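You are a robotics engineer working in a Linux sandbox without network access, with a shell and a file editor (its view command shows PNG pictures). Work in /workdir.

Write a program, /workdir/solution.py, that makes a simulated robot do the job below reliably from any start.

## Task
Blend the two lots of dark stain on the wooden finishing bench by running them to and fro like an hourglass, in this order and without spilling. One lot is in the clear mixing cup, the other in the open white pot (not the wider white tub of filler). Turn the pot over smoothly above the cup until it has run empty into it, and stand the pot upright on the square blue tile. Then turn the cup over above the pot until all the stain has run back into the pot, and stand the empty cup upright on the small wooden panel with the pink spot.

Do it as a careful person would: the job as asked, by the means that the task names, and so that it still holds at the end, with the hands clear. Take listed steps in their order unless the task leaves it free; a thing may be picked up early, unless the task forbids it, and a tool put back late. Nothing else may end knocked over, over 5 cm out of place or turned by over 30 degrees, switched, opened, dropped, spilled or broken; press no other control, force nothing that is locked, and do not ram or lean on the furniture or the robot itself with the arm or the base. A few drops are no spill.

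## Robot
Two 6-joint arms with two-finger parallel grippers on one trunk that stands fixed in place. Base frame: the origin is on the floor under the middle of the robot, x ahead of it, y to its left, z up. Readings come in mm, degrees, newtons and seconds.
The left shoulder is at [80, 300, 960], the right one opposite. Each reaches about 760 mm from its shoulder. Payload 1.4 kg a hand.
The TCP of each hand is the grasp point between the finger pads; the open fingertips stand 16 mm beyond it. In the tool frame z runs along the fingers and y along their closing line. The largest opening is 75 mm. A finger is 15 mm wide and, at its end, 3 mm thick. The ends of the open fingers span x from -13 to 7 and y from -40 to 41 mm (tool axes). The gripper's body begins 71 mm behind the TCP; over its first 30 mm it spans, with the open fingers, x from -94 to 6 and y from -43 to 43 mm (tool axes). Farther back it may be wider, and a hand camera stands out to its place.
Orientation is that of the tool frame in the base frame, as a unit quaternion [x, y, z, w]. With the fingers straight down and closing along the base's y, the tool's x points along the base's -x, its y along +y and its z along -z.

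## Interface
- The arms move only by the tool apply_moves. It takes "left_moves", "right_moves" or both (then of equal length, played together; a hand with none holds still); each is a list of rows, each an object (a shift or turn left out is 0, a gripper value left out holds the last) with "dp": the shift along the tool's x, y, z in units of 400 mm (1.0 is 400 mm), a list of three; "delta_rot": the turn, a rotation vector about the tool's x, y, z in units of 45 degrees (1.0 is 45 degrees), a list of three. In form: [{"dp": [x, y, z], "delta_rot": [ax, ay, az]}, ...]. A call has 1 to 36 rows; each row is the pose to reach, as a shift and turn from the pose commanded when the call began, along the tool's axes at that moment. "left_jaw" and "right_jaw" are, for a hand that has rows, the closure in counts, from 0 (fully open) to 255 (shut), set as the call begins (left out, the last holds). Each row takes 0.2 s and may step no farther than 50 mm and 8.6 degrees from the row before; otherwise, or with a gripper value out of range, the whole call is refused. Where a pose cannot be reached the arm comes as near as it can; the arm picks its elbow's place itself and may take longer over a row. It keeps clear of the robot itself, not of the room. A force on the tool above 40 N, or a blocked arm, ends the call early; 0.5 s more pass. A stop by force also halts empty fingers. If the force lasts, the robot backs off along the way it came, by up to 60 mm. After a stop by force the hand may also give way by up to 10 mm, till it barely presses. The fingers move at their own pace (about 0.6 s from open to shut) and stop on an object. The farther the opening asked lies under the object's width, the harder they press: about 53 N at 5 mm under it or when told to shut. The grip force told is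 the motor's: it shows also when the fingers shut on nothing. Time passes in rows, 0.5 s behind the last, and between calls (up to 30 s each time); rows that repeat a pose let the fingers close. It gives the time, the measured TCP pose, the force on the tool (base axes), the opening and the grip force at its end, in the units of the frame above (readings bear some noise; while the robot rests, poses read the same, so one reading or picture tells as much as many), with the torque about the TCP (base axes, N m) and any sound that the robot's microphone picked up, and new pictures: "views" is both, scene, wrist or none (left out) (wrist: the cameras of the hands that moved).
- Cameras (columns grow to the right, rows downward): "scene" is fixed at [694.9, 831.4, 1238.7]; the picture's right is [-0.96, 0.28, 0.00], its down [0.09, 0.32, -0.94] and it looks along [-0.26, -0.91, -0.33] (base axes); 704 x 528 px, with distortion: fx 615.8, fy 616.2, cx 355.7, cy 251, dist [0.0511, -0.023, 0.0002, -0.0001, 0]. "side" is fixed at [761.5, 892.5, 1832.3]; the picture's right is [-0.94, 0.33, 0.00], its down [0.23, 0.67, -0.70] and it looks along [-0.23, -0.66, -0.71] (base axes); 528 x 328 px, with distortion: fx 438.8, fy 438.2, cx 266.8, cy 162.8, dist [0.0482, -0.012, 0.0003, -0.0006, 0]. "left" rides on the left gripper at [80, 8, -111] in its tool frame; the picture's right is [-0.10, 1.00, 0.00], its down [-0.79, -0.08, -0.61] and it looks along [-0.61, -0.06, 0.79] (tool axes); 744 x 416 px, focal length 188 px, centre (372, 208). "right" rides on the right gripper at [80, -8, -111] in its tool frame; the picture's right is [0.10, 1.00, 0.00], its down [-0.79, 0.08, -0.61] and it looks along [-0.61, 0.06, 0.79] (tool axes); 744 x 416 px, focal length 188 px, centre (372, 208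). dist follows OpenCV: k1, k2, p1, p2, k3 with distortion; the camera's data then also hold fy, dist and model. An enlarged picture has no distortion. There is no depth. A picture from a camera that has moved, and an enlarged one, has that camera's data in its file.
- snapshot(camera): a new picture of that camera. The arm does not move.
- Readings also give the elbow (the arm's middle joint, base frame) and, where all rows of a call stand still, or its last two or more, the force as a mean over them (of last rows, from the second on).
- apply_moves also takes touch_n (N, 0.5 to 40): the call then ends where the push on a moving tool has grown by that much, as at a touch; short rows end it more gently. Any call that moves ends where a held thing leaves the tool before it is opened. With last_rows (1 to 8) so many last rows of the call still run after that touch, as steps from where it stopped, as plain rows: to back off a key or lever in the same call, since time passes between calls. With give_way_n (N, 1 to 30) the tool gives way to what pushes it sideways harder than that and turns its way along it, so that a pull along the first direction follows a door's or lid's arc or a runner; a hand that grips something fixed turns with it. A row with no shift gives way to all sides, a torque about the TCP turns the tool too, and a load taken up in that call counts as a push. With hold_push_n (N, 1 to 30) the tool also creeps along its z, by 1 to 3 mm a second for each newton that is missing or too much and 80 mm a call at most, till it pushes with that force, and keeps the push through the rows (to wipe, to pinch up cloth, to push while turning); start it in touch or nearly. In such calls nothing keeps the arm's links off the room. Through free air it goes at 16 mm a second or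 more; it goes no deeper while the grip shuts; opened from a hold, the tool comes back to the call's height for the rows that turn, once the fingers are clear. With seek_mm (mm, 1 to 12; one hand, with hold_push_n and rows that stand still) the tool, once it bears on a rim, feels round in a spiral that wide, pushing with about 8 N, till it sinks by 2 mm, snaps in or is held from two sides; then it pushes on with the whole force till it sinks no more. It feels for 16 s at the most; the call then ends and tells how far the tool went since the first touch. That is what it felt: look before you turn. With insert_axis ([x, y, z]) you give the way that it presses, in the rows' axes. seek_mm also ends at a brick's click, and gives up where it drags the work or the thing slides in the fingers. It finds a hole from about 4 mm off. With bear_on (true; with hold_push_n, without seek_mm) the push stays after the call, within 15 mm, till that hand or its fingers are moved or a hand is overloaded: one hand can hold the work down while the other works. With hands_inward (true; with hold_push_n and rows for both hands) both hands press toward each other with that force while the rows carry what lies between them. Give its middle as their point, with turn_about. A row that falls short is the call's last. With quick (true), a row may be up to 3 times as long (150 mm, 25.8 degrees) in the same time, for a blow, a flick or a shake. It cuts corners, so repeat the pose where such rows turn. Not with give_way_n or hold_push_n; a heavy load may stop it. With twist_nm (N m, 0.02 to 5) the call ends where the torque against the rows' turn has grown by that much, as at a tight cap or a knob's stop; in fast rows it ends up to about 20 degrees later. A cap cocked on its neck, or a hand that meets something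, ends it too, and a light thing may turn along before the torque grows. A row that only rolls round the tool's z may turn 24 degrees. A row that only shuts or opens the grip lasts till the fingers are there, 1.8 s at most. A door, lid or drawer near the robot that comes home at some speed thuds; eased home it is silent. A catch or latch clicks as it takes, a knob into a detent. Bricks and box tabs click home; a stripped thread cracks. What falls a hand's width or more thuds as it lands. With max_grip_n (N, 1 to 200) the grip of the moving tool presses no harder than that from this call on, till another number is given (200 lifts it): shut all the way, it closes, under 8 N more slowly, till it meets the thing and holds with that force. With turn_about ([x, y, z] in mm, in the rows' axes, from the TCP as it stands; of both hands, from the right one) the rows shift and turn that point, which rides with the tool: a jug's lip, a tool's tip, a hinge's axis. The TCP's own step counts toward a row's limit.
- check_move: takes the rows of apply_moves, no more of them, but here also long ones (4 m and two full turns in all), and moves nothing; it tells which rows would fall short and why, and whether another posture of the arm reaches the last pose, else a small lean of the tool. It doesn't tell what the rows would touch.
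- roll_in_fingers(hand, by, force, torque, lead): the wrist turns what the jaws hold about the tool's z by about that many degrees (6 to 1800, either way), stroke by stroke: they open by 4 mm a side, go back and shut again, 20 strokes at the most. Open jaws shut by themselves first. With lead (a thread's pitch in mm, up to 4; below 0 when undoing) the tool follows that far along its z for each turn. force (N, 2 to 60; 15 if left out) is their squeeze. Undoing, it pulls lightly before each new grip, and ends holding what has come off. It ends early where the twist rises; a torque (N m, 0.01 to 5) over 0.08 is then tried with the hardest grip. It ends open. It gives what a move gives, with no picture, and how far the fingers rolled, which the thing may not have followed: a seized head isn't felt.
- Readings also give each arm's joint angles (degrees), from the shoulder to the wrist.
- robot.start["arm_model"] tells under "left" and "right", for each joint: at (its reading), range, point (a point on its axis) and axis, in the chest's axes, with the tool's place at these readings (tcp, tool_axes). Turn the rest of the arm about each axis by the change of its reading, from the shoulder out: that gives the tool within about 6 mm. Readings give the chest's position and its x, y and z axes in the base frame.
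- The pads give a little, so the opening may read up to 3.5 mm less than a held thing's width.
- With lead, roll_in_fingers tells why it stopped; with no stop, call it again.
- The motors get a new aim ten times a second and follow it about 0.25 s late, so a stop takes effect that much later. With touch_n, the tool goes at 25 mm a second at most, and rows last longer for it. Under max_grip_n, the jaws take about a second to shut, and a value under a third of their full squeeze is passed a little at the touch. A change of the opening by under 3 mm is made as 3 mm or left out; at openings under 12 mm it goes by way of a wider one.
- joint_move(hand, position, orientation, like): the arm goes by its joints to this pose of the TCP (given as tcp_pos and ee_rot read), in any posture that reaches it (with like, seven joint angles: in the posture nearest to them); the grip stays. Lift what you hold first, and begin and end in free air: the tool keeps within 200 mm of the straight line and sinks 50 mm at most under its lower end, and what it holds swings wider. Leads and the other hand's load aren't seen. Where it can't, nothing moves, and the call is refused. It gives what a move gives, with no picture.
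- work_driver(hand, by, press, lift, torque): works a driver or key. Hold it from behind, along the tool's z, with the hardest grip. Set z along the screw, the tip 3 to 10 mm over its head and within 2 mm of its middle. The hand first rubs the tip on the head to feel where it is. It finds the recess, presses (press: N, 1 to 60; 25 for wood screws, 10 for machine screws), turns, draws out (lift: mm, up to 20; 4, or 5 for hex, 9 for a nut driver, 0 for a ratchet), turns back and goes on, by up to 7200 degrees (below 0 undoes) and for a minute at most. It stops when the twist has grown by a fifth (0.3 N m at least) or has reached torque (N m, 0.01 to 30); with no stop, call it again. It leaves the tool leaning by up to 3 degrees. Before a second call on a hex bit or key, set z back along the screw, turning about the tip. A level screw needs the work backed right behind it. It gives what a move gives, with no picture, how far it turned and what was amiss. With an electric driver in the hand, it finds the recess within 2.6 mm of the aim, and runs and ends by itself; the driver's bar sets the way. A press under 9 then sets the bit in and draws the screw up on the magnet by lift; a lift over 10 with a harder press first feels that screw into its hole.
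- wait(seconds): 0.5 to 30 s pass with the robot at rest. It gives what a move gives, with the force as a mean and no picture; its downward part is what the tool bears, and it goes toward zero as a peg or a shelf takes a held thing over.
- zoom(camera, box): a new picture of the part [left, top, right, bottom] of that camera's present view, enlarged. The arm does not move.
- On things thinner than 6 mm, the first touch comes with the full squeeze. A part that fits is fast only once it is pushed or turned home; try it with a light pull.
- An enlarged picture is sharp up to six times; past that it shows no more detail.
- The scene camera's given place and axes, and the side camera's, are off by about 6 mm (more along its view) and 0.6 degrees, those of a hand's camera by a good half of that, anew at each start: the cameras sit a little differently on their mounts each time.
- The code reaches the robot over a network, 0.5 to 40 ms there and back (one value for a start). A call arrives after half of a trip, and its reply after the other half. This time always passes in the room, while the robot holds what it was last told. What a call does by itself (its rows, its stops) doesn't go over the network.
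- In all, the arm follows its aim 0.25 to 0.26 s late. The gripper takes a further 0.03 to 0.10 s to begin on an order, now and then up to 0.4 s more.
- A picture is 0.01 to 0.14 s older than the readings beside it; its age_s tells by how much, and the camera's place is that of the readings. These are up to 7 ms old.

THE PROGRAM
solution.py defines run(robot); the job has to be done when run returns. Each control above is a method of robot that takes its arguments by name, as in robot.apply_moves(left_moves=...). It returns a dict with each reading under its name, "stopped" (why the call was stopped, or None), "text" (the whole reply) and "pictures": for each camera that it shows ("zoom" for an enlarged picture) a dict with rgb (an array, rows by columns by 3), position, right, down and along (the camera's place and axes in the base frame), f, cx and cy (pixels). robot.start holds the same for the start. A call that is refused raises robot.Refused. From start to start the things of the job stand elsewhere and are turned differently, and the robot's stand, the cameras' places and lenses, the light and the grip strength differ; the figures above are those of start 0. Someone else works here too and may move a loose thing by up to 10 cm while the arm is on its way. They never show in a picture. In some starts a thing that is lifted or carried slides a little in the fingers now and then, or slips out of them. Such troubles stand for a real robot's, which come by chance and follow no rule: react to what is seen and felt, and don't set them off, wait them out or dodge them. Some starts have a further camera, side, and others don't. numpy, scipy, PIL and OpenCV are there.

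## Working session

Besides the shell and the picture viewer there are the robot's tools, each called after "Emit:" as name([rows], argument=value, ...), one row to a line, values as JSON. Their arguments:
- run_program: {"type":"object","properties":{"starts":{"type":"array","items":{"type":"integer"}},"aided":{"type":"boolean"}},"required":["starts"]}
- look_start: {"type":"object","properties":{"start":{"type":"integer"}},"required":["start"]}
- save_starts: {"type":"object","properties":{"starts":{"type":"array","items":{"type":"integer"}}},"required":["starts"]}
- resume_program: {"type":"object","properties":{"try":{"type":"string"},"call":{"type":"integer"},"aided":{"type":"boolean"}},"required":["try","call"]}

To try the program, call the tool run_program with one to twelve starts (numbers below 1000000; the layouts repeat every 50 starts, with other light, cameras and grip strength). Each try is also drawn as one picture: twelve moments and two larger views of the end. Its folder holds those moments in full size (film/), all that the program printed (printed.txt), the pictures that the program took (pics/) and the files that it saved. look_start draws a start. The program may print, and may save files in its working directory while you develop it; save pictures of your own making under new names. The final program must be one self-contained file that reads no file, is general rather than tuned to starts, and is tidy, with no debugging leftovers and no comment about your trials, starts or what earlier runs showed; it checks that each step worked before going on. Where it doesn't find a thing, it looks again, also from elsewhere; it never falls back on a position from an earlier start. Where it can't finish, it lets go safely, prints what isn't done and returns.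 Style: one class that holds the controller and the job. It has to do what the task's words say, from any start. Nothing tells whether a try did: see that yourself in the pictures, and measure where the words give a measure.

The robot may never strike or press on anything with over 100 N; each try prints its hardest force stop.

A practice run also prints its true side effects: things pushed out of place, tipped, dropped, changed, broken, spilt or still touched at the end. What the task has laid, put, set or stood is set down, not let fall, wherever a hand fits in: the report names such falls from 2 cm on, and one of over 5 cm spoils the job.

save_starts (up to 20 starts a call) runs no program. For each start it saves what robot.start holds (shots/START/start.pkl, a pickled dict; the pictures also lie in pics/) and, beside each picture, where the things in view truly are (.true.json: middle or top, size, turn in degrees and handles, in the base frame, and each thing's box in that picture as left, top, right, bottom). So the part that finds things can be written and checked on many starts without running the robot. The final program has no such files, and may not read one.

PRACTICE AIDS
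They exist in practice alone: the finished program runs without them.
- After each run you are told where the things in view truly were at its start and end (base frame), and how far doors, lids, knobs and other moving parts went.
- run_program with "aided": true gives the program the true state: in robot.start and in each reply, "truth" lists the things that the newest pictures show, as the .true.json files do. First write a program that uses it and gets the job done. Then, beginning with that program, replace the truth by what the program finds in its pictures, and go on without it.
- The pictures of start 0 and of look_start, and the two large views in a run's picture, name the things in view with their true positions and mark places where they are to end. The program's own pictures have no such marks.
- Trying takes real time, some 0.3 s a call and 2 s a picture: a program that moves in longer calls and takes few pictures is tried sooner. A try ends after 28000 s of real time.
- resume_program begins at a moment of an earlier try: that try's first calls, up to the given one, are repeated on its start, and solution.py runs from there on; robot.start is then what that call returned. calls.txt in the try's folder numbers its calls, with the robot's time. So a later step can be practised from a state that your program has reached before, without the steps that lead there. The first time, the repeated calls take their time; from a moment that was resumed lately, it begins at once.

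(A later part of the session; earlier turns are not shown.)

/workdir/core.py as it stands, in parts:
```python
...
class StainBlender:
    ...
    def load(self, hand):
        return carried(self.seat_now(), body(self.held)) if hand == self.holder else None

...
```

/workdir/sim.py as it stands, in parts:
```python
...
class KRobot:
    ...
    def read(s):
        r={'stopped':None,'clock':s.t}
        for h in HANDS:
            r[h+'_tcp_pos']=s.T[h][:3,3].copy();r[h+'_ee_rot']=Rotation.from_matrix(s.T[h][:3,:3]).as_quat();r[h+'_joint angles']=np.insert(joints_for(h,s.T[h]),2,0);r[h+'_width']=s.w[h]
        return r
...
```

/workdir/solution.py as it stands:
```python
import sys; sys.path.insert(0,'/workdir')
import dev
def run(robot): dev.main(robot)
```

```bash
cd /workdir && sed -n 760,1082p core.py
```

```text
        gap = np.min([norm((places - self.place_of(thing))[:, :2], axis=1) - THINGS[thing]['radius']
                      + (25 if thing in GOALS else 0) for thing in self.level if thing != vessel], 0)
        gap -= THINGS[vessel]['radius']
        far = np.max([norm((places - SHOULDER[hand])[:, :2], axis=1) for hand in HANDS], 0)
        chosen = []
        for k in np.argsort(far - np.minimum(gap, 60)):
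            if gap[k] > 22 and all(norm(places[k] - place) > 35 for place, _ in chosen) and self.is_bare(places[k]):
                chosen.append((places[k], (1 if self.is_bare(places[k] - 45 * X) else 0.6) - 0.015 * len(chosen)))
        return chosen[:12]

    def is_bare(self, place):
        """Whether the last pictures show nothing but wood round a place, as far as they show it."""
        patch = block(range(-48, 49, 12), range(-48, 49, 12), (0,))
        patch, poses, odd = place + patch[norm(patch, axis=1) < 55], self.poses(self.state[None]), []
        for view in self.views:
            if view['name'] in self.wood:
                ahead = carried(inv(poses[view['name']][0]), patch)
                where = pixels(view, ahead)
                where = where[(ahead[:, 2] > 40) & (sample(view['free']['tile'], where) > 5e3)]
                if len(where) > len(patch) / 2:
                    tint = sample(view['colours'], where) - self.wood[view['name']]
                    odd.append((np.abs(tint) > (0.14, 0.7, 0.08)).any(1).mean())
        return not odd or min(odd) < 0.15

    def plan_move(self, vessel, later):
        """The ease, hand, seat and free place for moving a vessel so that later(), asked with it there, is easy."""
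        hand, held, entry = self.holder or self.nearest_hand(vessel), self.held, self.state[self.at[vessel]]
        stood = np.append(entry[:2], self.level[vessel])
        best = (-1.0, hand, None, None)
        for place, favour in self.free_places(vessel) + ([(stood, 0.5)] if held else []):
            if held:
                ease, seat = self.plan_stand(hand, vessel, self.seat_now(), place)[0], None
            else:
                ease, seat = self.plan_grip(hand, vessel, [stood, place])
            if ease * favour > max(0, best[0]):
                self.held, entry[:2], self.level[vessel] = None, place[:2], place[2]
                best = best_of([best, (min(ease, later()) * favour, hand, seat, place)])
                self.held, entry[:2], self.level[vessel] = held, stood[:2], stood[2]
        return best

    # Handling.

    def viewpoint(self, hand, place):
        """A pose of the tool above and before a standing vessel, from which its camera sees all of it."""
        steps = block(range(90, 390, 30), (200, 245, 290), (0,)) @ [self.inward(hand, place), Z, Z]
        tools = frame(pointing(self.heading(hand, place, 0), 48), place + steps)
        return tools[np.minimum(self.ease(hand, tools), 0.8).argmax()]

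    def in_view(self, thing):
        return thing in self.shown and sum(self.shown[thing].values()) > (0.55 if thing in VESSELS else 0.3)

    def find(self, *things):
        """Make sure that the pictures show these things; else look for them from other places."""
        for (x, y, z, heading), hand in product(LOOKOUTS, HANDS):
            missing = [thing for thing in things if not self.in_view(thing)]
            if not missing:
                return
            self.park_all(but=hand)
            self.travel(hand, frame(pointing(heading * HANDS[hand], 52), (x, y * HANDS[hand], z)))
            for thing in missing:
                self.level.pop(thing, None)
            self.look()
        missing = [thing for thing in things if not self.in_view(thing)]
        if missing:
            raise RuntimeError('not found standing on the bench: ' + ', '.join(missing))

    def holding(self):
        return self.readings[self.holder + '_width'] > 0.8

    def firm(self):
        """Whether the grip will bear a pour; the fingers close in as the curved wall slides out of them."""
        return self.readings[self.holder + '_width'] > min(3.2, self.pinch - 1.0)

    def unmoved(self, thing=None, place=None):
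        """Look, and tell whether a thing is still about where it was."""
        self.look()
        if self.held and not self.holding():
            raise InterruptedError(f'the {self.held} is not between the fingers')
        return thing is None or norm((self.place_of(thing) - place)[:2]) < 20

    def pick_up(self, hand, vessel, seat):
        """Pinch a vessel's wall and lift it; stop short if it turns out to stand elsewhere."""
        self.park_all(but=hand)
        place = self.place_of(vessel)
        pose = self.plan_stand(hand, vessel, seat, place)[1]
        self.travel(hand, self.viewpoint(hand, place))
        if not self.unmoved(vessel, place) or not self.in_view(vessel):
            return
        pose[:3, 3] = place = self.place_of(vessel)
        self.travel(hand, lifted(hand, pose, 50) @ inv(seat))
        if not self.unmoved(vessel, place) or not self.in_view(vessel):
            return
        pose[:3, 3] = self.place_of(vessel)
        self.settle(hand, lifted(hand, pose, 42) @ inv(seat), 3.0)
        self.glide(hand, [pose @ inv(seat)], mm=10)
        self.settle(hand, pose @ inv(seat))
        self.work_jaws(hand, JAW_SHUT)
        self.held, self.holder, self.seat = vessel, hand, inv(self.tool(hand)) @ pose
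        self.pinch = self.readings[hand + '_width']
        self.reset('seat', 0, (3, 3, 3, 3, 3, 3))
        self.unmoved()
        self.glide(hand, [lifted(hand, pose) @ inv(self.seat_now())], mm=12)
        self.unmoved()

    def let_go(self, spread=5):
        """Open the fingers and draw them out; the vessel is taken to stand below where it was held."""
        hand, vessel, pose = self.holder, self.held, self.tool(self.holder) @ self.seat_now()
        self.held = self.holder = None
        self.reset(vessel, (*pose[:2, 3], 0), (spread, spread, 1))
        self.level[vessel] = self.level_at(vessel, pose[:3, 3])
        self.work_jaws(hand, JAW_OPEN)
        self.trailing[hand] *= 0
        self.glide(hand, [shifted(self.tool(hand), 50 * (Z - 0.35 * pose[:3, 0]))], mm=14)
        self.travel(hand, self.viewpoint(hand, self.place_of(vessel)))
        self.look()

    def set_down(self, goal=None, place=None):
        """Stand the held vessel on a goal or a place of the bench; stop short if that has to be planned anew."""
        hand, vessel = self.holder, self.held
        place = self.top_of(goal) if goal else place
        pose = self.plan_stand(hand, vessel, self.seat_now(), place)[1]
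        self.travel(hand, lifted(hand, pose) @ inv(self.seat_now()))
        for height in (14, 6):
            if not self.unmoved(goal, place) or self.ease(hand, pose @ inv(self.seat_now())) <= 0:
                return self.glide(hand, [shifted(self.tool(hand), (height < 14) * 40 * Z)])
            pose[:3, 3] = place = self.top_of(goal) if goal else place
            self.glide(hand, [shifted(pose, height * Z) @ inv(self.seat_now())], mm=12)
            self.settle(hand, shifted(pose, height * Z) @ inv(self.seat_now()))
        for depth in range(0, 25, 4):
            self.follow(hand, [shifted(pose, (over - depth) * Z) @ inv(self.seat_now()) for over in (2, 0, 0)], learn=0)
            if self.place_of(vessel)[2] > place[2] - depth + 3.5:
                break
        self.let_go()

    def stain_height(self):
        """How high the stain stands in the clear cup: its inside is dark there in every picture that shows it."""
        points, poses = block((-10, 0, 10), (-10, 0, 10), range(6, 90, 4)), self.poses(self.state[None])
        dark, seen = np.ones(len(points), bool), np.zeros(len(points), bool)
        for view in self.views:
            if view['name'] in self.wood:
                ahead = carried(inv(poses[view['name']][0]) @ poses['cup'][0], points)
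                where = pixels(view, ahead)
                in_sight = (ahead[:, 2] > 40) & (sample(view['free']['cup'], where) > norm(ahead, axis=1) - 20)
                dark &= ~in_sight | (sample(view['colours'], where)[:, 1] < self.wood[view['name']][1] - 0.6)
                seen |= in_sight
        return 90 * (dark & seen).mean()

    def pour(self, receiver):
        """Turn the held vessel over above the receiver till it is empty; stop short if that stands elsewhere."""
        hand, vessel, mouth, seat = self.holder, self.held, self.top_of(receiver), self.seat_now()
        _, last_tilt, way = self.plan_pour(hand, vessel, seat, receiver)

        def tipped(*tilts):
            return pouring(vessel, side_of(seat), mouth, way, np.array(tilts)) @ inv(seat)

        self.travel(hand, tipped(0)[0])
        for tilt in (0, SAFE_TILT):
            self.follow(hand, tipped(*np.arange(0, tilt, 3), tilt, tilt))
            if not (self.unmoved(receiver, mouth) and self.in_view(receiver) and self.firm()):
                self.follow(hand, tipped(*np.arange(tilt, 0, -3), 0))
                return
            mouth, seat = self.top_of(receiver), self.seat_now()
            self.settle(hand, tipped(tilt)[0], 3.0)
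        while self.ease(hand, tipped(last_tilt))[0] < -0.3 and last_tilt > 100:
            last_tilt -= 1
        before = self.stain_height()
        pace = np.cumsum(np.minimum(1, np.minimum(np.arange(1, 37), np.arange(36, 0, -1)) / 3))
        self.follow(hand, tipped(*SAFE_TILT + (last_tilt - SAFE_TILT) * pace / pace[-1]), learn=0)
        self.readings = self.robot.wait(seconds=3)
        self.unmoved()
        turned_over = (self.tool(hand) @ self.seat_now())[2, 2] < math.cos(math.radians(EMPTY_TILT))
        during = self.stain_height()
        self.follow(hand, tipped(*np.arange(last_tilt, 0, -4.5), 0, 0))
        self.unmoved()
        after = self.stain_height()
        confirmed = after < 5 if vessel == 'cup' else max(during, after) > before + 5
        if turned_over and (confirmed or vessel in self.drained):
            self.lots[receiver], self.lots[vessel] = 2, 0
        elif turned_over:
            self.drained.add(vessel)

    # The job.

    def move_aside(self, vessel, later):
        """Stand a vessel on a free place from which later() is easy."""
        ease, hand, seat, place = self.plan_move(vessel, later)
        if ease <= 0:
            raise RuntimeError(f'the {vessel} can be brought to no place from where the job goes on')
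        if not self.held:
            self.pick_up(hand, vessel, seat)
        if self.held:
            self.set_down(place=place)

    def empty_into(self, vessel, receiver):
        """Take one step toward pouring a vessel into the other."""
        hand = self.nearest_hand('tile')

        def stands():
            return [self.place_of(vessel)] + [self.top_of('tile')] * (vessel == 'pot')

        def taking():
            return self.plan_grip(hand, vessel, stands())[0]

        def whole():
            return self.plan_grip(hand, vessel, stands(), receiver)[0]

        def filling():
            return max(self.plan_pour(hand, vessel, seat_for(vessel, side, 32), receiver)[0] for side in (1, -1))

        if self.held:
            if self.firm() and self.plan_pour(self.holder, vessel, self.seat_now(), receiver)[0] > 0:
                self.pour(receiver)
                if self.in_view(receiver) or not self.lots[vessel]:
                    return
            return self.move_aside(vessel, taking)
        self.find(vessel, receiver)
        ease, seat = self.plan_grip(hand, vessel, stands(), receiver)
        if ease < COMFORT:
            moves = [(vessel, whole)]
            if receiver == 'cup':
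                moves += [(receiver, whole), (receiver, filling), (vessel, taking)]
            for thing, later in moves:
                now = later()
                if now < COMFORT and self.plan_move(thing, later)[0] > (1.3 * now + 0.05 if now > 0 else 0):
                    return self.move_aside(thing, later)
        if ease <= 0:
            raise RuntimeError(f'the {vessel} cannot be taken and poured from where the things stand')
        self.pick_up(hand, vessel, seat)

    def stand_on(self, vessel, goal):
        """Take one step toward standing a vessel on its goal."""
        hand = self.nearest_hand(goal)

        def plan():
            return self.plan_grip(hand, vessel, [self.place_of(vessel), self.top_of(goal)])

        if self.held:
            ease = self.plan_stand(self.holder, vessel, self.seat_now(), self.top_of(goal))[0]
            if ease > (0 if hand == self.holder else 0.3):
                return self.set_down(goal)
        else:
            self.find(vessel)
            if not self.stands_on(vessel, goal, 70):
                self.find(goal)
            ease, seat = plan()
            if ease > 0:
                return self.pick_up(hand, vessel, seat)
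        self.move_aside(vessel, lambda: plan()[0])

    def stands_on(self, vessel, goal, within=16):
        return (vessel != self.held and vessel in self.level and goal in self.level
                and norm((self.place_of(vessel) - self.place_of(goal))[:2]) < within)

    def steps_left(self):
        """What is still to do, in its order: each as its words, its method and the things that it is about."""
        steps = [('pour the pot into the cup', self.lots['cup'] == 1, self.empty_into, 'pot', 'cup'),
                 ('stand the pot on the tile', not self.stands_on('pot', 'tile'), self.stand_on, 'pot', 'tile'),
                 ('pour the cup into the pot', self.lots['pot'] < 2, self.empty_into, 'cup', 'pot'),
                 ('stand the cup on the panel', not self.stands_on('cup', 'panel'), self.stand_on, 'cup', 'panel')]
        return [(words, step, things) for words, due, step, *things in steps if due]

    def advance(self):
        """Take the next step of the job; False if the pictures show it all done."""
        steps = self.steps_left()
        if steps:
            _, step, things = steps[0]
            if self.held in (None, things[0]):
                step(*things)
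            else:
                self.move_aside(self.held, lambda: 1.0)
        elif len(self.parked) < len(HANDS):
            self.park_all()
            self.look()
            self.find(*VESSELS)
        else:
            return False
        return True

    def recover(self):
        """After a move that ended early: give up a vessel that has left the fingers, and look."""
        if self.held and not self.holding():
            self.let_go(spread=25)
        else:
            self.look()

    def give_up(self):
        """Stand a held vessel on the bench and take the hands away, as far as that can be done."""
        try:
            for _ in range(3):
                if self.held and self.holding():
                    self.move_aside(self.held, lambda: 1.0)
                elif self.held:
                    self.let_go()
            self.park_all()
        except (RuntimeError, InterruptedError, self.robot.Refused) as trouble:
            print('The hands could not be cleared:', trouble)

    def run(self):
        try:
            self.raise_hands()
            self.look()
            self.find(*VESSELS, *GOALS)
            self.front = min(self.place_of(thing)[0] for thing in self.level if thing not in GOALS)
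            interrupted = False
            for _ in range(40):
                try:
                    if interrupted:
                        self.recover()
                    interrupted = False
                    if not self.advance():
                        return print('The stain is blended; the pot stands on the tile and the cup on the panel.')
                except InterruptedError as trouble:
                    print('Interrupted:', trouble)
                    interrupted = True
            raise RuntimeError('too many attempts have failed')
        except (RuntimeError, InterruptedError, self.robot.Refused) as trouble:
            print('Stopped:', trouble)
            self.give_up()
            print('Not done:', '; '.join(words for words, _, _ in self.steps_left()) or 'the last check')


def run(robot):
    StainBlender(robot).run()
```

```bash
cd /workdir && rm -f NOSIDE && cp solution.py devstub.py && cp core.py solution.py && python3 -c "import ast;ast.parse(open('solution.py').read());print('ok')"
```

```text
ok
```

Emit:
run_program(starts=[135,140,141,142,143,144,145,146,147,123,117,121])

```text
start 135: the program ran to its end; ended at 233 s after 227 calls; force stops 0; side effects: none; picture: runs/029_start135/film.png
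truly, at the start (base frame, mm): stain pot middle [597.0, -5.0, 900.0], turned 85.0 degrees; mixing cup middle [614.0, 105.0, 895.0], turned -6.0 degrees; wall tile middle [611.0, -151.0, 853.0], turned 54.0 degrees; filled panel middle [556.0, 298.0, 859.0], turned 166.0 degrees; spray can middle [560.0, -280.0, 933.0], turned 90.0 degrees; spray can button middle [560.0, -280.0, 1027.0], slid to -0.0 (shut 0.0, open 4.0); filler tub middle [560.0, 462.0, 900.0], turned -90.0 degrees; painted slat middle [720.0, 422.0, 860.0], turned -90.0 degrees; sanding drawer middle [644.0, -90.0, 663.0], slid to 0.0 (shut 0.0, open 360.0); wax tin middle [780.0, 202.0, 864.0], turned -90.0 degrees; painted slat middle [810.0, 422.0, 860.0], turned -90.0 degrees; mixer speed dial middle [660.0, 655.0, 905.0], turned to 0.0 degrees (shut 0.0, open 160.0)
truly, at the end (base frame, mm): stain pot middle [613.0, -150.0, 907.0], turned 57.0 degrees; mixing cup middle [558.0, 300.0, 913.0], turned 38.0 degrees; wall tile middle [611.0, -151.0, 853.0], turned 54.0 degrees; filled panel middle [556.0, 298.0, 859.0], turned 166.0 degrees; spray can button middle [560.0, -280.0, 1027.0], slid to -0.0 (shut 0.0, open 4.0); spray can middle [560.0, -280.0, 933.0], turned 90.0 degrees; hood fan switch middle [525.0, -430.0, 1378.0], turned to -0.0 degrees (shut 0.0, open 50.0); filler tub middle [560.0, 462.0, 900.0], turned -90.0 degrees; painted slat middle [720.0, 422.0, 860.0], turned -90.0 degrees
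truly, parts that move: spray can button slides from 0 (shut) to 4 (open) mm: -0 at the start, -0 to -0 on the way, -0 at the end; sanding drawer slides from 0 (shut) to 360 (open) mm: 0 at the start, 0 to 0 on the way, 0 at the end; mixer speed dial turns from 0 (shut) to 160 (open) degrees: 0 at the start, 0 to 0 on the way, 0 at the end; hood fan switch turns from 0 (shut) to 50 (open) degrees: -0 at the start, -0 to -0 on the way, -0 at the end
The stain is blended; the pot stands on the tile and the cup on the panel.

start 140: the program ran to its end; ended at 224 s after 221 calls; force stops 0; side effects: none; picture: runs/029_start140/film.png
truly, at the start (base frame, mm): stain pot middle [588.0, -53.0, 900.0], turned 14.0 degrees; mixing cup middle [559.0, 80.0, 895.0], turned -176.0 degrees; wall tile middle [562.0, -230.0, 853.0], turned -175.0 degrees; filled panel middle [600.0, 237.0, 859.0], turned -90.0 degrees; spray can middle [560.0, -330.0, 933.0], turned 90.0 degrees; filler tub middle [560.0, 397.0, 900.0], turned -90.0 degrees; spray can button middle [560.0, -330.0, 1027.0], slid to -0.0 (shut 0.0, open 4.0); painted slat middle [720.0, 357.0, 860.0], turned -90.0 degrees; sanding drawer middle [644.0, -140.0, 663.0], slid to 0.0 (shut 0.0, open 360.0); mixer speed dial middle [660.0, 605.0, 905.0], turned to 0.0 degrees (shut 0.0, open 160.0); wax tin middle [780.0, 137.0, 864.0], turned -90.0 degrees; painted slat middle [810.0, 357.0, 860.0], turned -90.0 degrees; primer dish middle [800.0, -163.0, 873.0], turned -180.0 degrees
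truly, at the end (base frame, mm): stain pot middle [566.0, -231.0, 907.0], turned 10.0 degrees; mixing cup middle [604.0, 237.0, 913.0], turned -153.0 degrees; wall tile middle [562.0, -230.0, 853.0], turned -175.0 degrees; filled panel middle [600.0, 237.0, 859.0], turned -90.0 degrees; spray can button middle [560.0, -330.0, 1027.0], slid to -0.0 (shut 0.0, open 4.0); spray can middle [560.0, -330.0, 933.0], turned 90.0 degrees; filler tub middle [560.0, 397.0, 900.0], turned -90.0 degrees; hood fan switch middle [525.0, -480.0, 1378.0], turned to -0.0 degrees (shut 0.0, open 50.0); painted slat middle [720.0, 357.0, 860.0], turned -90.0 degrees
truly, parts that move: spray can button slides from 0 (shut) to 4 (open) mm: -0 at the start, -0 to -0 on the way, -0 at the end; sanding drawer slides from 0 (shut) to 360 (open) mm: 0 at the start, 0 to 0 on the way, 0 at the end; mixer speed dial turns from 0 (shut) to 160 (open) degrees: 0 at the start, 0 to 0 on the way, 0 at the end; hood fan switch turns from 0 (shut) to 50 (open) degrees: -0 at the start, -0 to -0 on the way, -0 at the end
The stain is blended; the pot stands on the tile and the cup on the panel.

start 141: the program ran to its end; ended at 293 s after 283 calls; force stops 0; side effects: none; picture: runs/029_start141/film.png
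truly, at the start (base frame, mm): stain pot middle [602.0, -16.0, 900.0], turned 37.0 degrees; mixing cup middle [630.0, 102.0, 895.0], turned 180.0 degrees; wall tile middle [639.0, -162.0, 853.0], turned 89.0 degrees; filled panel middle [540.0, 235.0, 859.0], turned -10.0 degrees; spray can middle [560.0, -330.0, 933.0], turned 90.0 degrees; filler tub middle [560.0, 402.0, 900.0], turned -90.0 degrees; spray can button middle [560.0, -330.0, 1027.0], slid to -0.0 (shut 0.0, open 4.0); painted slat middle [720.0, 362.0, 860.0], turned -90.0 degrees; sanding drawer middle [644.0, -140.0, 663.0], slid to 0.0 (shut 0.0, open 360.0); mixer speed dial middle [660.0, 605.0, 905.0], turned to 0.0 degrees (shut 0.0, open 160.0); wax tin middle [780.0, 142.0, 864.0], turned -90.0 degrees; painted slat middle [810.0, 362.0, 860.0], turned -90.0 degrees; primer dish middle [800.0, -158.0, 873.0], turned -180.0 degrees
truly, at the end (base frame, mm): stain pot middle [643.0, -162.0, 907.0], turned -2.0 degrees; mixing cup middle [544.0, 238.0, 913.0], turned -134.0 degrees; wall tile middle [639.0, -162.0, 853.0], turned 89.0 degrees; filled panel middle [540.0, 235.0, 859.0], turned -10.0 degrees; spray can button middle [560.0, -330.0, 1027.0], slid to -0.0 (shut 0.0, open 4.0); spray can middle [560.0, -330.0, 933.0], turned 90.0 degrees; filler tub middle [560.0, 402.0, 900.0], turned -90.0 degrees; hood fan switch middle [525.0, -480.0, 1378.0], turned to -0.0 degrees (shut 0.0, open 50.0); painted slat middle [720.0, 362.0, 860.0], turned -90.0 degrees
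truly, parts that move: spray can button slides from 0 (shut) to 4 (open) mm: -0 at the start, -0 to -0 on the way, -0 at the end; sanding drawer slides from 0 (shut) to 360 (open) mm: 0 at the start, 0 to 0 on the way, 0 at the end; mixer speed dial turns from 0 (shut) to 160 (open) degrees: 0 at the start, 0 to 0 on the way, 0 at the end; hood fan switch turns from 0 (shut) to 50 (open) degrees: -0 at the start, -0 to -0 on the way, -0 at the end
The stain is blended; the pot stands on the tile and the cup on the panel.

start 142: the program ran to its end; ended at 232 s after 228 calls; force stops 0; side effects: none; picture: runs/029_start142/film.png
truly, at the start (base frame, mm): stain pot middle [551.0, -16.0, 900.0], turned 21.0 degrees; mixing cup middle [588.0, 100.0, 895.0], turned -93.0 degrees; wall tile middle [554.0, -218.0, 853.0], turned -113.0 degrees; filled panel middle [600.0, 242.0, 859.0], turned -90.0 degrees; spray can middle [560.0, -330.0, 933.0], turned 90.0 degrees; filler tub middle [560.0, 402.0, 900.0], turned -90.0 degrees; spray can button middle [560.0, -330.0, 1027.0], slid to -0.0 (shut 0.0, open 4.0); painted slat middle [720.0, 362.0, 860.0], turned -90.0 degrees; sanding drawer middle [644.0, -140.0, 663.0], slid to 0.0 (shut 0.0, open 360.0); mixer speed dial middle [660.0, 605.0, 905.0], turned to 0.0 degrees (shut 0.0, open 160.0); wax tin middle [780.0, 142.0, 864.0], turned -90.0 degrees; painted slat middle [810.0, 362.0, 860.0], turned -90.0 degrees; primer dish middle [800.0, -158.0, 873.0], turned -180.0 degrees
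truly, at the end (base frame, mm): stain pot middle [558.0, -218.0, 907.0], turned 5.0 degrees; mixing cup middle [602.0, 240.0, 913.0], turned -95.0 degrees; wall tile middle [554.0, -218.0, 853.0], turned -113.0 degrees; filled panel middle [600.0, 242.0, 859.0], turned -90.0 degrees; spray can button middle [560.0, -330.0, 1027.0], slid to -0.0 (shut 0.0, open 4.0); spray can middle [560.0, -330.0, 933.0], turned 90.0 degrees; filler tub middle [560.0, 402.0, 900.0], turned -90.0 degrees; hood fan switch middle [525.0, -480.0, 1378.0], turned to -0.0 degrees (shut 0.0, open 50.0); painted slat middle [720.0, 362.0, 860.0], turned -90.0 degrees
truly, parts that move: spray can button slides from 0 (shut) to 4 (open) mm: -0 at the start, -0 to -0 on the way, -0 at the end; sanding drawer slides from 0 (shut) to 360 (open) mm: 0 at the start, 0 to 0 on the way, 0 at the end; mixer speed dial turns from 0 (shut) to 160 (open) degrees: 0 at the start, 0 to 0 on the way, 0 at the end; hood fan switch turns from 0 (shut) to 50 (open) degrees: -0 at the start, -0 to -0 on the way, -0 at the end
The stain is blended; the pot stands on the tile and the cup on the panel.

start 143: the program ran to its end; ended at 294 s after 286 calls; force stops 0; side effects: none; picture: runs/029_start143/film.png
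truly, at the start (base frame, mm): stain pot middle [643.0, -2.0, 900.0], turned 165.0 degrees; mixing cup middle [605.0, 118.0, 895.0], turned 5.0 degrees; wall tile middle [625.0, -131.0, 853.0], turned -87.0 degrees; filled panel middle [542.0, 260.0, 859.0], turned 16.0 degrees; spray can middle [560.0, -330.0, 933.0], turned 90.0 degrees; filler tub middle [531.0, 450.0, 900.0], turned -90.0 degrees; spray can button middle [560.0, -330.0, 1027.0], slid to -0.0 (shut 0.0, open 4.0); painted slat middle [691.0, 410.0, 860.0], turned -90.0 degrees; sanding drawer middle [644.0, -140.0, 663.0], slid to 0.0 (shut 0.0, open 360.0); wax tin middle [751.0, 190.0, 864.0], turned -90.0 degrees; painted slat middle [781.0, 410.0, 860.0], turned -90.0 degrees; mixer speed dial middle [660.0, 605.0, 905.0], turned to 0.0 degrees (shut 0.0, open 160.0); primer dish middle [771.0, -110.0, 873.0], turned -180.0 degrees; paint brush middle [840.0, -290.0, 858.0], turned 0.0 degrees
truly, at the end (base frame, mm): stain pot middle [628.0, -133.0, 907.0], turned 164.0 degrees; mixing cup middle [546.0, 260.0, 913.0], turned 58.0 degrees; wall tile middle [625.0, -131.0, 853.0], turned -87.0 degrees; filled panel middle [542.0, 260.0, 859.0], turned 16.0 degrees; spray can button middle [560.0, -330.0, 1027.0], slid to -0.0 (shut 0.0, open 4.0); spray can middle [560.0, -330.0, 933.0], turned 90.0 degrees; filler tub middle [531.0, 450.0, 900.0], turned -90.0 degrees; hood fan switch middle [525.0, -480.0, 1378.0], turned to -0.0 degrees (shut 0.0, open 50.0); painted slat middle [691.0, 410.0, 860.0], turned -90.0 degrees
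truly, parts that move: spray can button slides from 0 (shut) to 4 (open) mm: -0 at the start, -0 to -0 on the way, -0 at the end; sanding drawer slides from 0 (shut) to 360 (open) mm: 0 at the start, 0 to 0 on the way, 0 at the end; mixer speed dial turns from 0 (shut) to 160 (open) degrees: 0 at the start, 0 to 0 on the way, 0 at the end; hood fan switch turns from 0 (shut) to 50 (open) degrees: -0 at the start, -0 to -0 on the way, -0 at the end
The stain is blended; the pot stands on the tile and the cup on the panel.

start 144: the program ran to its end; ended at 294 s after 284 calls; force stops 0; side effects: none; picture: runs/029_start144/film.png
truly, at the start (base frame, mm): stain pot middle [526.0, -27.0, 900.0], turned -97.0 degrees; mixing cup middle [635.0, 125.0, 895.0], turned -85.0 degrees; wall tile middle [541.0, -169.0, 853.0], turned -122.0 degrees; filled panel middle [566.0, 290.0, 859.0], turned -90.0 degrees; spray can middle [560.0, -330.0, 933.0], turned 90.0 degrees; filler tub middle [526.0, 450.0, 900.0], turned -90.0 degrees; painted slat middle [686.0, 410.0, 860.0], turned -90.0 degrees; wax tin middle [746.0, 190.0, 864.0], turned -90.0 degrees; sanding drawer middle [644.0, -140.0, 663.0], slid to 0.0 (shut 0.0, open 360.0); painted slat middle [776.0, 410.0, 860.0], turned -90.0 degrees; mixer speed dial middle [660.0, 605.0, 905.0], turned to 0.0 degrees (shut 0.0, open 160.0); primer dish middle [766.0, -110.0, 873.0], turned -180.0 degrees; oil dish middle [766.0, 50.0, 873.0], turned -180.0 degrees
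truly, at the end (base frame, mm): stain pot middle [543.0, -173.0, 907.0], turned -102.0 degrees; mixing cup middle [570.0, 291.0, 913.0], turned -34.0 degrees; wall tile middle [541.0, -169.0, 853.0], turned -122.0 degrees; filled panel middle [566.0, 290.0, 859.0], turned -90.0 degrees; spray can button middle [560.0, -330.0, 1027.0], slid to -0.0 (shut 0.0, open 4.0); spray can middle [560.0, -330.0, 933.0], turned 90.0 degrees; filler tub middle [526.0, 450.0, 900.0], turned -90.0 degrees; hood fan switch middle [525.0, -480.0, 1378.0], turned to -0.0 degrees (shut 0.0, open 50.0); painted slat middle [686.0, 410.0, 860.0], turned -90.0 degrees; wax tin middle [746.0, 190.0, 864.0], turned -90.0 degrees
truly, parts that move: sanding drawer slides from 0 (shut) to 360 (open) mm: 0 at the start, 0 to 0 on the way, 0 at the end; mixer speed dial turns from 0 (shut) to 160 (open) degrees: 0 at the start, 0 to 0 on the way, 0 at the end; spray can button slides from 0 (shut) to 4 (open) mm: -0 at the start, -0 to -0 on the way, -0 at the end; hood fan switch turns from 0 (shut) to 50 (open) degrees: -0 at the start, -0 to -0 on the way, -0 at the end
The stain is blended; the pot stands on the tile and the cup on the panel.

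start 145: the program ran to its end; ended at 300 s after 300 calls; force stops 0; side effects: none; picture: runs/029_start145/film.png
truly, at the start (base frame, mm): stain pot middle [584.0, 17.0, 900.0], turned 81.0 degrees; mixing cup middle [613.0, 142.0, 895.0], turned -39.0 degrees; wall tile middle [578.0, -132.0, 853.0], turned -43.0 degrees; filled panel middle [554.0, 324.0, 859.0], turned -95.0 degrees; spray can middle [560.0, -280.0, 933.0], turned 90.0 degrees; spray can button middle [560.0, -280.0, 1027.0], slid to -0.0 (shut 0.0, open 4.0); filler tub middle [520.0, 500.0, 900.0], turned -90.0 degrees; painted slat middle [680.0, 460.0, 860.0], turned -90.0 degrees; wax tin middle [740.0, 240.0, 864.0], turned -90.0 degrees; sanding drawer middle [644.0, -90.0, 663.0], slid to 0.0 (shut 0.0, open 360.0); painted slat middle [770.0, 460.0, 860.0], turned -90.0 degrees; oil dish middle [760.0, 100.0, 873.0], turned -180.0 degrees; primer dish middle [760.0, -60.0, 873.0], turned -180.0 degrees; mixer speed dial middle [660.0, 655.0, 905.0], turned to 0.0 degrees (shut 0.0, open 160.0)
truly, at the end (base frame, mm): stain pot middle [582.0, -130.0, 907.0], turned 52.0 degrees; mixing cup middle [552.0, 318.0, 913.0], turned 8.0 degrees; wall tile middle [578.0, -132.0, 853.0], turned -43.0 degrees; filled panel middle [554.0, 324.0, 859.0], turned -95.0 degrees; spray can button middle [560.0, -280.0, 1027.0], slid to -0.0 (shut 0.0, open 4.0); spray can middle [560.0, -280.0, 933.0], turned 90.0 degrees; hood fan switch middle [525.0, -430.0, 1378.0], turned to -0.0 degrees (shut 0.0, open 50.0); filler tub middle [520.0, 500.0, 900.0], turned -90.0 degrees; painted slat middle [680.0, 460.0, 860.0], turned -90.0 degrees; wax tin middle [740.0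, 240.0, 864.0], turned -90.0 degrees
truly, parts that move: spray can button slides from 0 (shut) to 4 (open) mm: -0 at the start, -0 to -0 on the way, -0 at the end; sanding drawer slides from 0 (shut) to 360 (open) mm: 0 at the start, 0 to 0 on the way, 0 at the end; mixer speed dial turns from 0 (shut) to 160 (open) degrees: 0 at the start, 0 to 0 on the way, 0 at the end; hood fan switch turns from 0 (shut) to 50 (open) degrees: -0 at the start, -0 to -0 on the way, -0 at the end
The stain is blended; the pot stands on the tile and the cup on the panel.

start 146: the program ran to its end; ended at 293 s after 289 calls; force stops 0; side effects: none; picture: runs/029_start146/film.png
truly, at the start (base frame, mm): stain pot middle [661.0, 18.0, 900.0], turned 48.0 degrees; mixing cup middle [647.0, 172.0, 895.0], turned -62.0 degrees; wall tile middle [550.0, -139.0, 853.0], turned 72.0 degrees; filled panel middle [556.0, 332.0, 859.0], turned -25.0 degrees; spray can middle [560.0, -330.0, 933.0], turned 90.0 degrees; spray can button middle [560.0, -330.0, 1027.0], slid to -0.0 (shut 0.0, open 4.0); filler tub middle [560.0, 506.0, 900.0], turned -90.0 degrees; painted slat middle [720.0, 466.0, 860.0], turned -90.0 degrees; sanding drawer middle [644.0, -140.0, 663.0], slid to 0.0 (shut 0.0, open 360.0); wax tin middle [780.0, 246.0, 864.0], turned -90.0 degrees; mixer speed dial middle [660.0, 605.0, 905.0], turned to 0.0 degrees (shut 0.0, open 160.0); painted slat middle [810.0, 466.0, 860.0], turned -90.0 degrees
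truly, at the end (base frame, mm): stain pot middle [552.0, -137.0, 907.0], turned 23.0 degrees; mixing cup middle [560.0, 333.0, 913.0], turned -52.0 degrees; wall tile middle [550.0, -139.0, 853.0], turned 72.0 degrees; filled panel middle [556.0, 332.0, 859.0], turned -25.0 degrees; spray can button middle [560.0, -330.0, 1027.0], slid to -0.0 (shut 0.0, open 4.0); spray can middle [560.0, -330.0, 933.0], turned 90.0 degrees; hood fan switch middle [525.0, -480.0, 1378.0], turned to -0.0 degrees (shut 0.0, open 50.0); filler tub middle [560.0, 506.0, 900.0], turned -90.0 degrees
truly, parts that move: spray can button slides from 0 (shut) to 4 (open) mm: -0 at the start, -0 to -0 on the way, -0 at the end; sanding drawer slides from 0 (shut) to 360 (open) mm: 0 at the start, 0 to 0 on the way, 0 at the end; mixer speed dial turns from 0 (shut) to 160 (open) degrees: 0 at the start, 0 to 0 on the way, 0 at the end; hood fan switch turns from 0 (shut) to 50 (open) degrees: -0 at the start, -0 to -0 on the way, -0 at the end
The stain is blended; the pot stands on the tile and the cup on the panel.

start 147: the program ran to its end; ended at 230 s after 228 calls; force stops 0; side effects: none; picture: runs/029_start147/film.png
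truly, at the start (base frame, mm): stain pot middle [578.0, -56.0, 900.0], turned -4.0 degrees; mixing cup middle [606.0, 63.0, 895.0], turned -85.0 degrees; wall tile middle [583.0, -226.0, 853.0], turned 54.0 degrees; filled panel middle [563.0, 240.0, 859.0], turned -90.0 degrees; spray can middle [560.0, -380.0, 933.0], turned 90.0 degrees; spray can button middle [560.0, -380.0, 1027.0], slid to -0.0 (shut 0.0, open 4.0); filler tub middle [523.0, 400.0, 900.0], turned -90.0 degrees; sanding drawer middle [644.0, -190.0, 663.0], slid to 0.0 (shut 0.0, open 360.0); painted slat middle [683.0, 360.0, 860.0], turned -90.0 degrees; primer dish middle [763.0, -160.0, 873.0], turned -180.0 degrees; mixer speed dial middle [660.0, 555.0, 905.0], turned to 0.0 degrees (shut 0.0, open 160.0)
truly, at the end (base frame, mm): stain pot middle [585.0, -223.0, 907.0], turned -14.0 degrees; mixing cup middle [567.0, 241.0, 913.0], turned -80.0 degrees; wall tile middle [583.0, -226.0, 853.0], turned 54.0 degrees; filled panel middle [563.0, 240.0, 859.0], turned -90.0 degrees; spray can button middle [560.0, -380.0, 1027.0], slid to -0.0 (shut 0.0, open 4.0); spray can middle [560.0, -380.0, 933.0], turned 90.0 degrees; filler tub middle [523.0, 400.0, 900.0], turned -90.0 degrees; hood fan switch middle [525.0, -530.0, 1378.0], turned to -0.0 degrees (shut 0.0, open 50.0); painted slat middle [683.0, 360.0, 860.0], turned -90.0 degrees; mixer speed dial middle [660.0, 555.0, 905.0], turned to 0.0 degrees (shut 0.0, open 160.0)
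truly, parts that move: spray can button slides from 0 (shut) to 4 (open) mm: -0 at the start, -0 to -0 on the way, -0 at the end; sanding drawer slides from 0 (shut) to 360 (open) mm: 0 at the start, 0 to 0 on the way, 0 at the end; mixer speed dial turns from 0 (shut) to 160 (open) degrees: 0 at the start, 0 to 0 on the way, 0 at the end; hood fan switch turns from 0 (shut) to 50 (open) degrees: -0 at the start, -0 to -0 on the way, -0 at the end
The stain is blended; the pot stands on the tile and the cup on the panel.

start 123: the program ran to its end; ended at 234 s after 224 calls; force stops 0; side effects: none; picture: runs/029_start123/film.png
truly, at the start (base frame, mm): stain pot middle [627.0, -45.0, 900.0], turned -68.0 degrees; mixing cup middle [529.0, 81.0, 895.0], turned -89.0 degrees; wall tile middle [535.0, -181.0, 853.0], turned -2.0 degrees; filled panel middle [528.0, 251.0, 859.0], turned -67.0 degrees; spray can middle [560.0, -330.0, 933.0], turned 90.0 degrees; filler tub middle [535.0, 450.0, 900.0], turned -90.0 degrees; spray can button middle [560.0, -330.0, 1027.0], slid to -0.0 (shut 0.0, open 4.0); painted slat middle [695.0, 410.0, 860.0], turned -90.0 degrees; sanding drawer middle [644.0, -140.0, 663.0], slid to 0.0 (shut 0.0, open 360.0); wax tin middle [755.0, 190.0, 864.0], turned -90.0 degrees; painted slat middle [785.0, 410.0, 860.0], turned -90.0 degrees; primer dish middle [775.0, -110.0, 873.0], turned -180.0 degrees
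truly, at the end (base frame, mm): stain pot middle [539.0, -180.0, 907.0], turned -61.0 degrees; mixing cup middle [534.0, 253.0, 913.0], turned -35.0 degrees; wall tile middle [535.0, -181.0, 853.0], turned -3.0 degrees; filled panel middle [528.0, 251.0, 859.0], turned -67.0 degrees; spray can button middle [560.0, -330.0, 1027.0], slid to -0.0 (shut 0.0, open 4.0); spray can middle [560.0, -330.0, 933.0], turned 90.0 degrees; filler tub middle [535.0, 450.0, 900.0], turned -90.0 degrees; hood fan switch middle [525.0, -480.0, 1378.0], turned to -0.0 degrees (shut 0.0, open 50.0); painted slat middle [695.0, 410.0, 860.0], turned -90.0 degrees
truly, parts that move: spray can button slides from 0 (shut) to 4 (open) mm: -0 at the start, -0 to -0 on the way, -0 at the end; sanding drawer slides from 0 (shut) to 360 (open) mm: 0 at the start, 0 to 0 on the way, 0 at the end; hood fan switch turns from 0 (shut) to 50 (open) degrees: -0 at the start, -0 to -0 on the way, -0 at the end; mixer speed dial turns from 0 (shut) to 160 (open) degrees: 0 at the start, 0 to 0 on the way, 0 at the end
The stain is blended; the pot stands on the tile and the cup on the panel.

start 117: the program ran to its end; ended at 248 s after 245 calls; force stops 0; side effects: none; picture: runs/029_start117/film.png
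truly, at the start (base frame, mm): stain pot middle [616.0, -102.0, 900.0], turned 121.0 degrees; mixing cup middle [624.0, 35.0, 895.0], turned -72.0 degrees; wall tile middle [558.0, -262.0, 853.0], turned 78.0 degrees; filled panel middle [539.0, 171.0, 859.0], turned -10.0 degrees; filler tub middle [560.0, 347.0, 900.0], turned -90.0 degrees; spray can middle [560.0, -380.0, 933.0], turned 90.0 degrees; spray can button middle [560.0, -380.0, 1027.0], slid to -0.0 (shut 0.0, open 4.0); painted slat middle [720.0, 307.0, 860.0], turned -90.0 degrees; sanding drawer middle [644.0, -190.0, 663.0], slid to 0.0 (shut 0.0, open 360.0); mixer speed dial middle [660.0, 555.0, 905.0], turned to 0.0 degrees (shut 0.0, open 160.0); primer dish middle [800.0, -213.0, 873.0], turned -180.0 degrees; painted slat middle [810.0, 307.0, 860.0], turned -90.0 degrees; wax tin middle [780.0, 87.0, 864.0], turned -90.0 degrees
truly, at the end (base frame, mm): stain pot middle [563.0, -261.0, 907.0], turned 143.0 degrees; mixing cup middle [539.0, 174.0, 913.0], turned -40.0 degrees; wall tile middle [558.0, -262.0, 853.0], turned 78.0 degrees; filled panel middle [539.0, 171.0, 859.0], turned -10.0 degrees; spray can button middle [560.0, -380.0, 1027.0], slid to -0.0 (shut 0.0, open 4.0); spray can middle [560.0, -380.0, 933.0], turned 90.0 degrees; filler tub middle [560.0, 347.0, 900.0], turned -90.0 degrees; hood fan switch middle [525.0, -530.0, 1378.0], turned to -0.0 degrees (shut 0.0, open 50.0); painted slat middle [720.0, 307.0, 860.0], turned -90.0 degrees; mixer speed dial middle [660.0, 555.0, 905.0], turned to 0.0 degrees (shut 0.0, open 160.0)
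truly, parts that move: spray can button slides from 0 (shut) to 4 (open) mm: -0 at the start, -0 to -0 on the way, -0 at the end; sanding drawer slides from 0 (shut) to 360 (open) mm: 0 at the start, 0 to 0 on the way, 0 at the end; mixer speed dial turns from 0 (shut) to 160 (open) degrees: 0 at the start, 0 to 0 on the way, 0 at the end; hood fan switch turns from 0 (shut) to 50 (open) degrees: -0 at the start, -0 to -0 on the way, -0 at the end
The stain is blended; the pot stands on the tile and the cup on the panel.

start 121: the program ran to its end; ended at 247 s after 254 calls; force stops 0; side effects: none; picture: runs/029_start121/film.png
truly, at the start (base frame, mm): stain pot middle [625.0, -68.0, 900.0], turned -84.0 degrees; mixing cup middle [564.0, 67.0, 895.0], turned 162.0 degrees; wall tile middle [558.0, -203.0, 853.0], turned 30.0 degrees; filled panel middle [548.0, 243.0, 859.0], turned 89.0 degrees; spray can middle [560.0, -380.0, 933.0], turned 90.0 degrees; filler tub middle [560.0, 429.0, 900.0], turned -90.0 degrees; spray can button middle [560.0, -380.0, 1027.0], slid to -0.0 (shut 0.0, open 4.0); painted slat middle [720.0, 389.0, 860.0], turned -90.0 degrees; sanding drawer middle [644.0, -190.0, 663.0], slid to 0.0 (shut 0.0, open 360.0); mixer speed dial middle [660.0, 555.0, 905.0], turned to 0.0 degrees (shut 0.0, open 160.0); wax tin middle [780.0, 169.0, 864.0], turned -90.0 degrees; painted slat middle [810.0, 389.0, 860.0], turned -90.0 degrees; primer dish middle [800.0, -131.0, 873.0], turned -180.0 degrees
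truly, at the end (base frame, mm): stain pot middle [561.0, -203.0, 907.0], turned -93.0 degrees; mixing cup middle [551.0, 242.0, 913.0], turned 170.0 degrees; wall tile middle [558.0, -203.0, 853.0], turned 30.0 degrees; filled panel middle [548.0, 243.0, 859.0], turned 89.0 degrees; spray can button middle [560.0, -380.0, 1027.0], slid to -0.0 (shut 0.0, open 4.0); spray can middle [560.0, -380.0, 933.0], turned 90.0 degrees; filler tub middle [560.0, 429.0, 900.0], turned -90.0 degrees; hood fan switch middle [525.0, -530.0, 1378.0], turned to -0.0 degrees (shut 0.0, open 50.0); mixer speed dial middle [660.0, 555.0, 905.0], turned to 0.0 degrees (shut 0.0, open 160.0); painted slat middle [720.0, 389.0, 860.0], turned -90.0 degrees
truly, parts that move: spray can button slides from 0 (shut) to 4 (open) mm: -0 at the start, -0 to -0 on the way, -0 at the end; sanding drawer slides from 0 (shut) to 360 (open) mm: 0 at the start, 0 to 0 on the way, 0 at the end; mixer speed dial turns from 0 (shut) to 160 (open) degrees: 0 at the start, 0 to 0 on the way, 0 at the end; hood fan switch turns from 0 (shut) to 50 (open) degrees: -0 at the start, -0 to -0 on the way, -0 at the end
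Interrupted: stopped in row 7 (right hand): the held thing left the tool; the commanded pose is now the measured one
The stain is blended; the pot stands on the tile and the cup on the panel.
```

View /workdir/runs/029_start121/film.png

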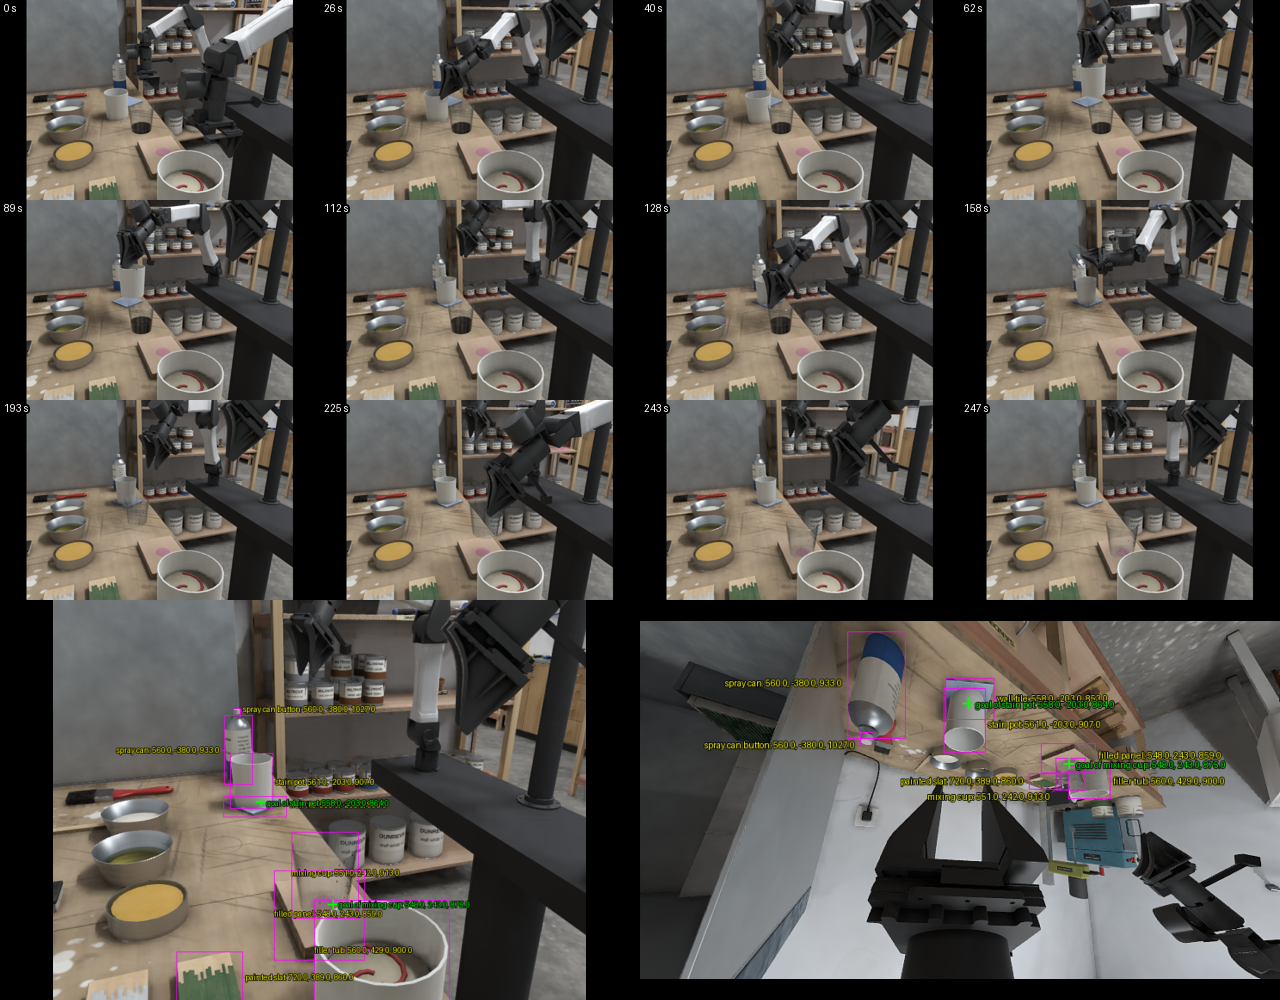

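```bash
cd /workdir && ls runs/029_start121 runs/029_start121/film; ls runs/029_start121/pics | head -20; ls runs/029_start121/pics | wc -l; head -30 runs/029_start121/calls.txt | cut -c1-200
```

```text
runs/029_start121:
calls.txt
film
film.png
pics
printed.txt
solution.py

runs/029_start121/film:
00_0s.png
01_26s.png
02_40s.png
03_62s.png
04_89s.png
05_112s.png
06_128s.png
07_158s.png
08_193s.png
09_225s.png
10_243s.png
11_247s.png
000_left.json
000_left.png
000_right.json
000_right.png
000_scene.json
000_scene.png
000_side.json
000_side.png
005_scene.json
005_scene.png
006_right.json
006_right.png
007_left.json
007_left.png
008_side.json
008_side.png
012_scene.json
012_scene.png
013_right.json
013_right.png
288
1 3.8 s apply_moves
2 7.5 s apply_moves
3 8.5 s wait
4 8.5 s snapshot
5 8.6 s snapshot
6 8.6 s snapshot
7 8.6 s snapshot
8 15.0 s apply_moves
9 16.0 s wait
10 16.1 s snapshot
11 16.1 s snapshot
12 16.1 s snapshot
13 16.2 s snapshot
14 18.9 s apply_moves
15 19.9 s wait
16 19.9 s snapshot
17 20.0 s snapshot
18 20.0 s snapshot
19 20.0 s snapshot
20 22.0 s apply_moves
21 24.1 s apply_moves
22 25.9 s apply_moves
23 26.9 s wait
24 26.9 s snapshot
25 26.9 s snapshot
26 27.0 s snapshot
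27 27.0 s snapshot
28 30.0 s apply_moves
29 31.7 s apply_moves
30 33.7 s apply_moves
```

```bash
cd /workdir && cat runs/029_start121/pics/005_scene.json | head -c 900; echo; grep -n "wait" runs/029_start121/calls.txt | head -60 | tr '\n' ';'; echo; ls runs/029_start135/pics | tail -12
```

```text
{"position": [740.9, 767.4, 1242.4], "right": [-0.9471, 0.321, 0.0], "down": [0.1081, 0.319, -0.9416], "along": [-0.3023, -0.8917, -0.3368], "f": 615.4, "cx": 355.7, "cy": 251.0, "fy": 615.8, "dist": [0.0511, -0.023, 0.0002, -0.0001, 0], "model": "radial", "age_s": 0.037}
3:3 8.5 s wait;9:9 16.0 s wait;15:15 19.9 s wait;23:23 26.9 s wait;32:32 36.8 s wait;38:38 40.1 s wait;44:44 43.9 s wait;53:53 52.0 s wait;59:59 56.5 s wait;66:66 62.1 s wait;73:73 67.6 s wait;79:79 79.8 s wait;80:80 80.8 s wait;86:86 89.0 s wait;92:92 94.9 s wait;99:99 100.0 s wait;111:111 111.8 s wait;117:117 117.1 s wait;123:123 120.9 s wait;132:132 128.8 s wait;138:138 133.2 s wait;145:145 142.6 s wait;152:152 148.0 s wait;159:159 161.3 s wait;160:160 162.3 s wait;166:166 170.6 s wait;172:172 178.2 s wait;178:178 182.2 s wait;189:189 193.3 s wait;196:196 202.1 s wait;202:202 205.8 s wait;212:212 214.4 s wait;218:218 218.7 s wait;224:224 225.1 s wait;231:231 230.0 s wait;244:244 242.6 s wait;250:250 246.7 s wait;
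238_left.json
238_left.png
239_side.json
239_side.png
242_scene.json
242_scene.png
243_right.json
243_right.png
244_left.json
244_left.png
245_side.json
245_side.png
```

```bash
cd /workdir && cat > chk.py <<'EOF'
"""Contact sheet of a try: start, top of each pour, after each pour, end (scene camera), end (side or wrist)."""
import sys, glob, json, os, re
import numpy as np, cv2
def proj(meta, p):
    d = np.array(p) - meta['position']
    x, y, z = d @ np.array([meta['right'], meta['down'], meta['along']]).T
    return meta['f'] * x / z + meta['cx'], meta['f'] * y / z + meta['cy']
def crop(path, p, half, size=210):
    meta = json.load(open(path[:-4] + '.json')); im = cv2.imread(path)
    u, v = proj(meta, p)
    M = np.array([[size / 2 / half, 0, size / 2 - u * size / 2 / half], [0, size / 2 / half, size / 2 - v * size / 2 / half]])
    return cv2.warpAffine(im, M, (size, size), flags=cv2.INTER_CUBIC)
rows = []
for d in sys.argv[2:]:
    calls = [l.split() for l in open(d + '/calls.txt')]
    kinds = [c[-1] for c in calls]
    scenes = sorted(glob.glob(d + '/pics/*_scene.png'))[1:]
    looks = [k for k in range(len(kinds) - 1) if kinds[k] == 'wait' and kinds[k + 1] == 'snapshot']
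    peaks = [n for n, k in enumerate(looks) if kinds[k - 1] == 'wait']
    assert len(looks) == len(scenes), (d, len(looks), len(scenes))
    pick = [0] + [m for n in peaks[:2] for m in (n, n + 1)] + [len(scenes) - 1]
    tiles = [crop(scenes[n], (580, 0, 930), 115) for n in pick]
    while len(tiles) < 6: tiles.append(0 * tiles[0])
    sides = sorted(glob.glob(d + '/pics/*_side.png'))
    tiles.append(crop(sides[-1], (580, 20, 900), 75) if sides else 0 * tiles[0])
    row = np.hstack(tiles)
    cv2.putText(row, d.split('start')[1] + ' pours %d' % len(peaks), (4, 16), 0, 0.55, (0, 255, 255), 2)
    rows.append(row)
cv2.imwrite(sys.argv[1], np.vstack(rows))
EOF
python3 chk.py v/chk_a.png runs/029_start{135,140,141,142,143,144} && python3 chk.py v/chk_b.png runs/029_start{145,146,147,123,117,121}
```

```text
(no output)
```

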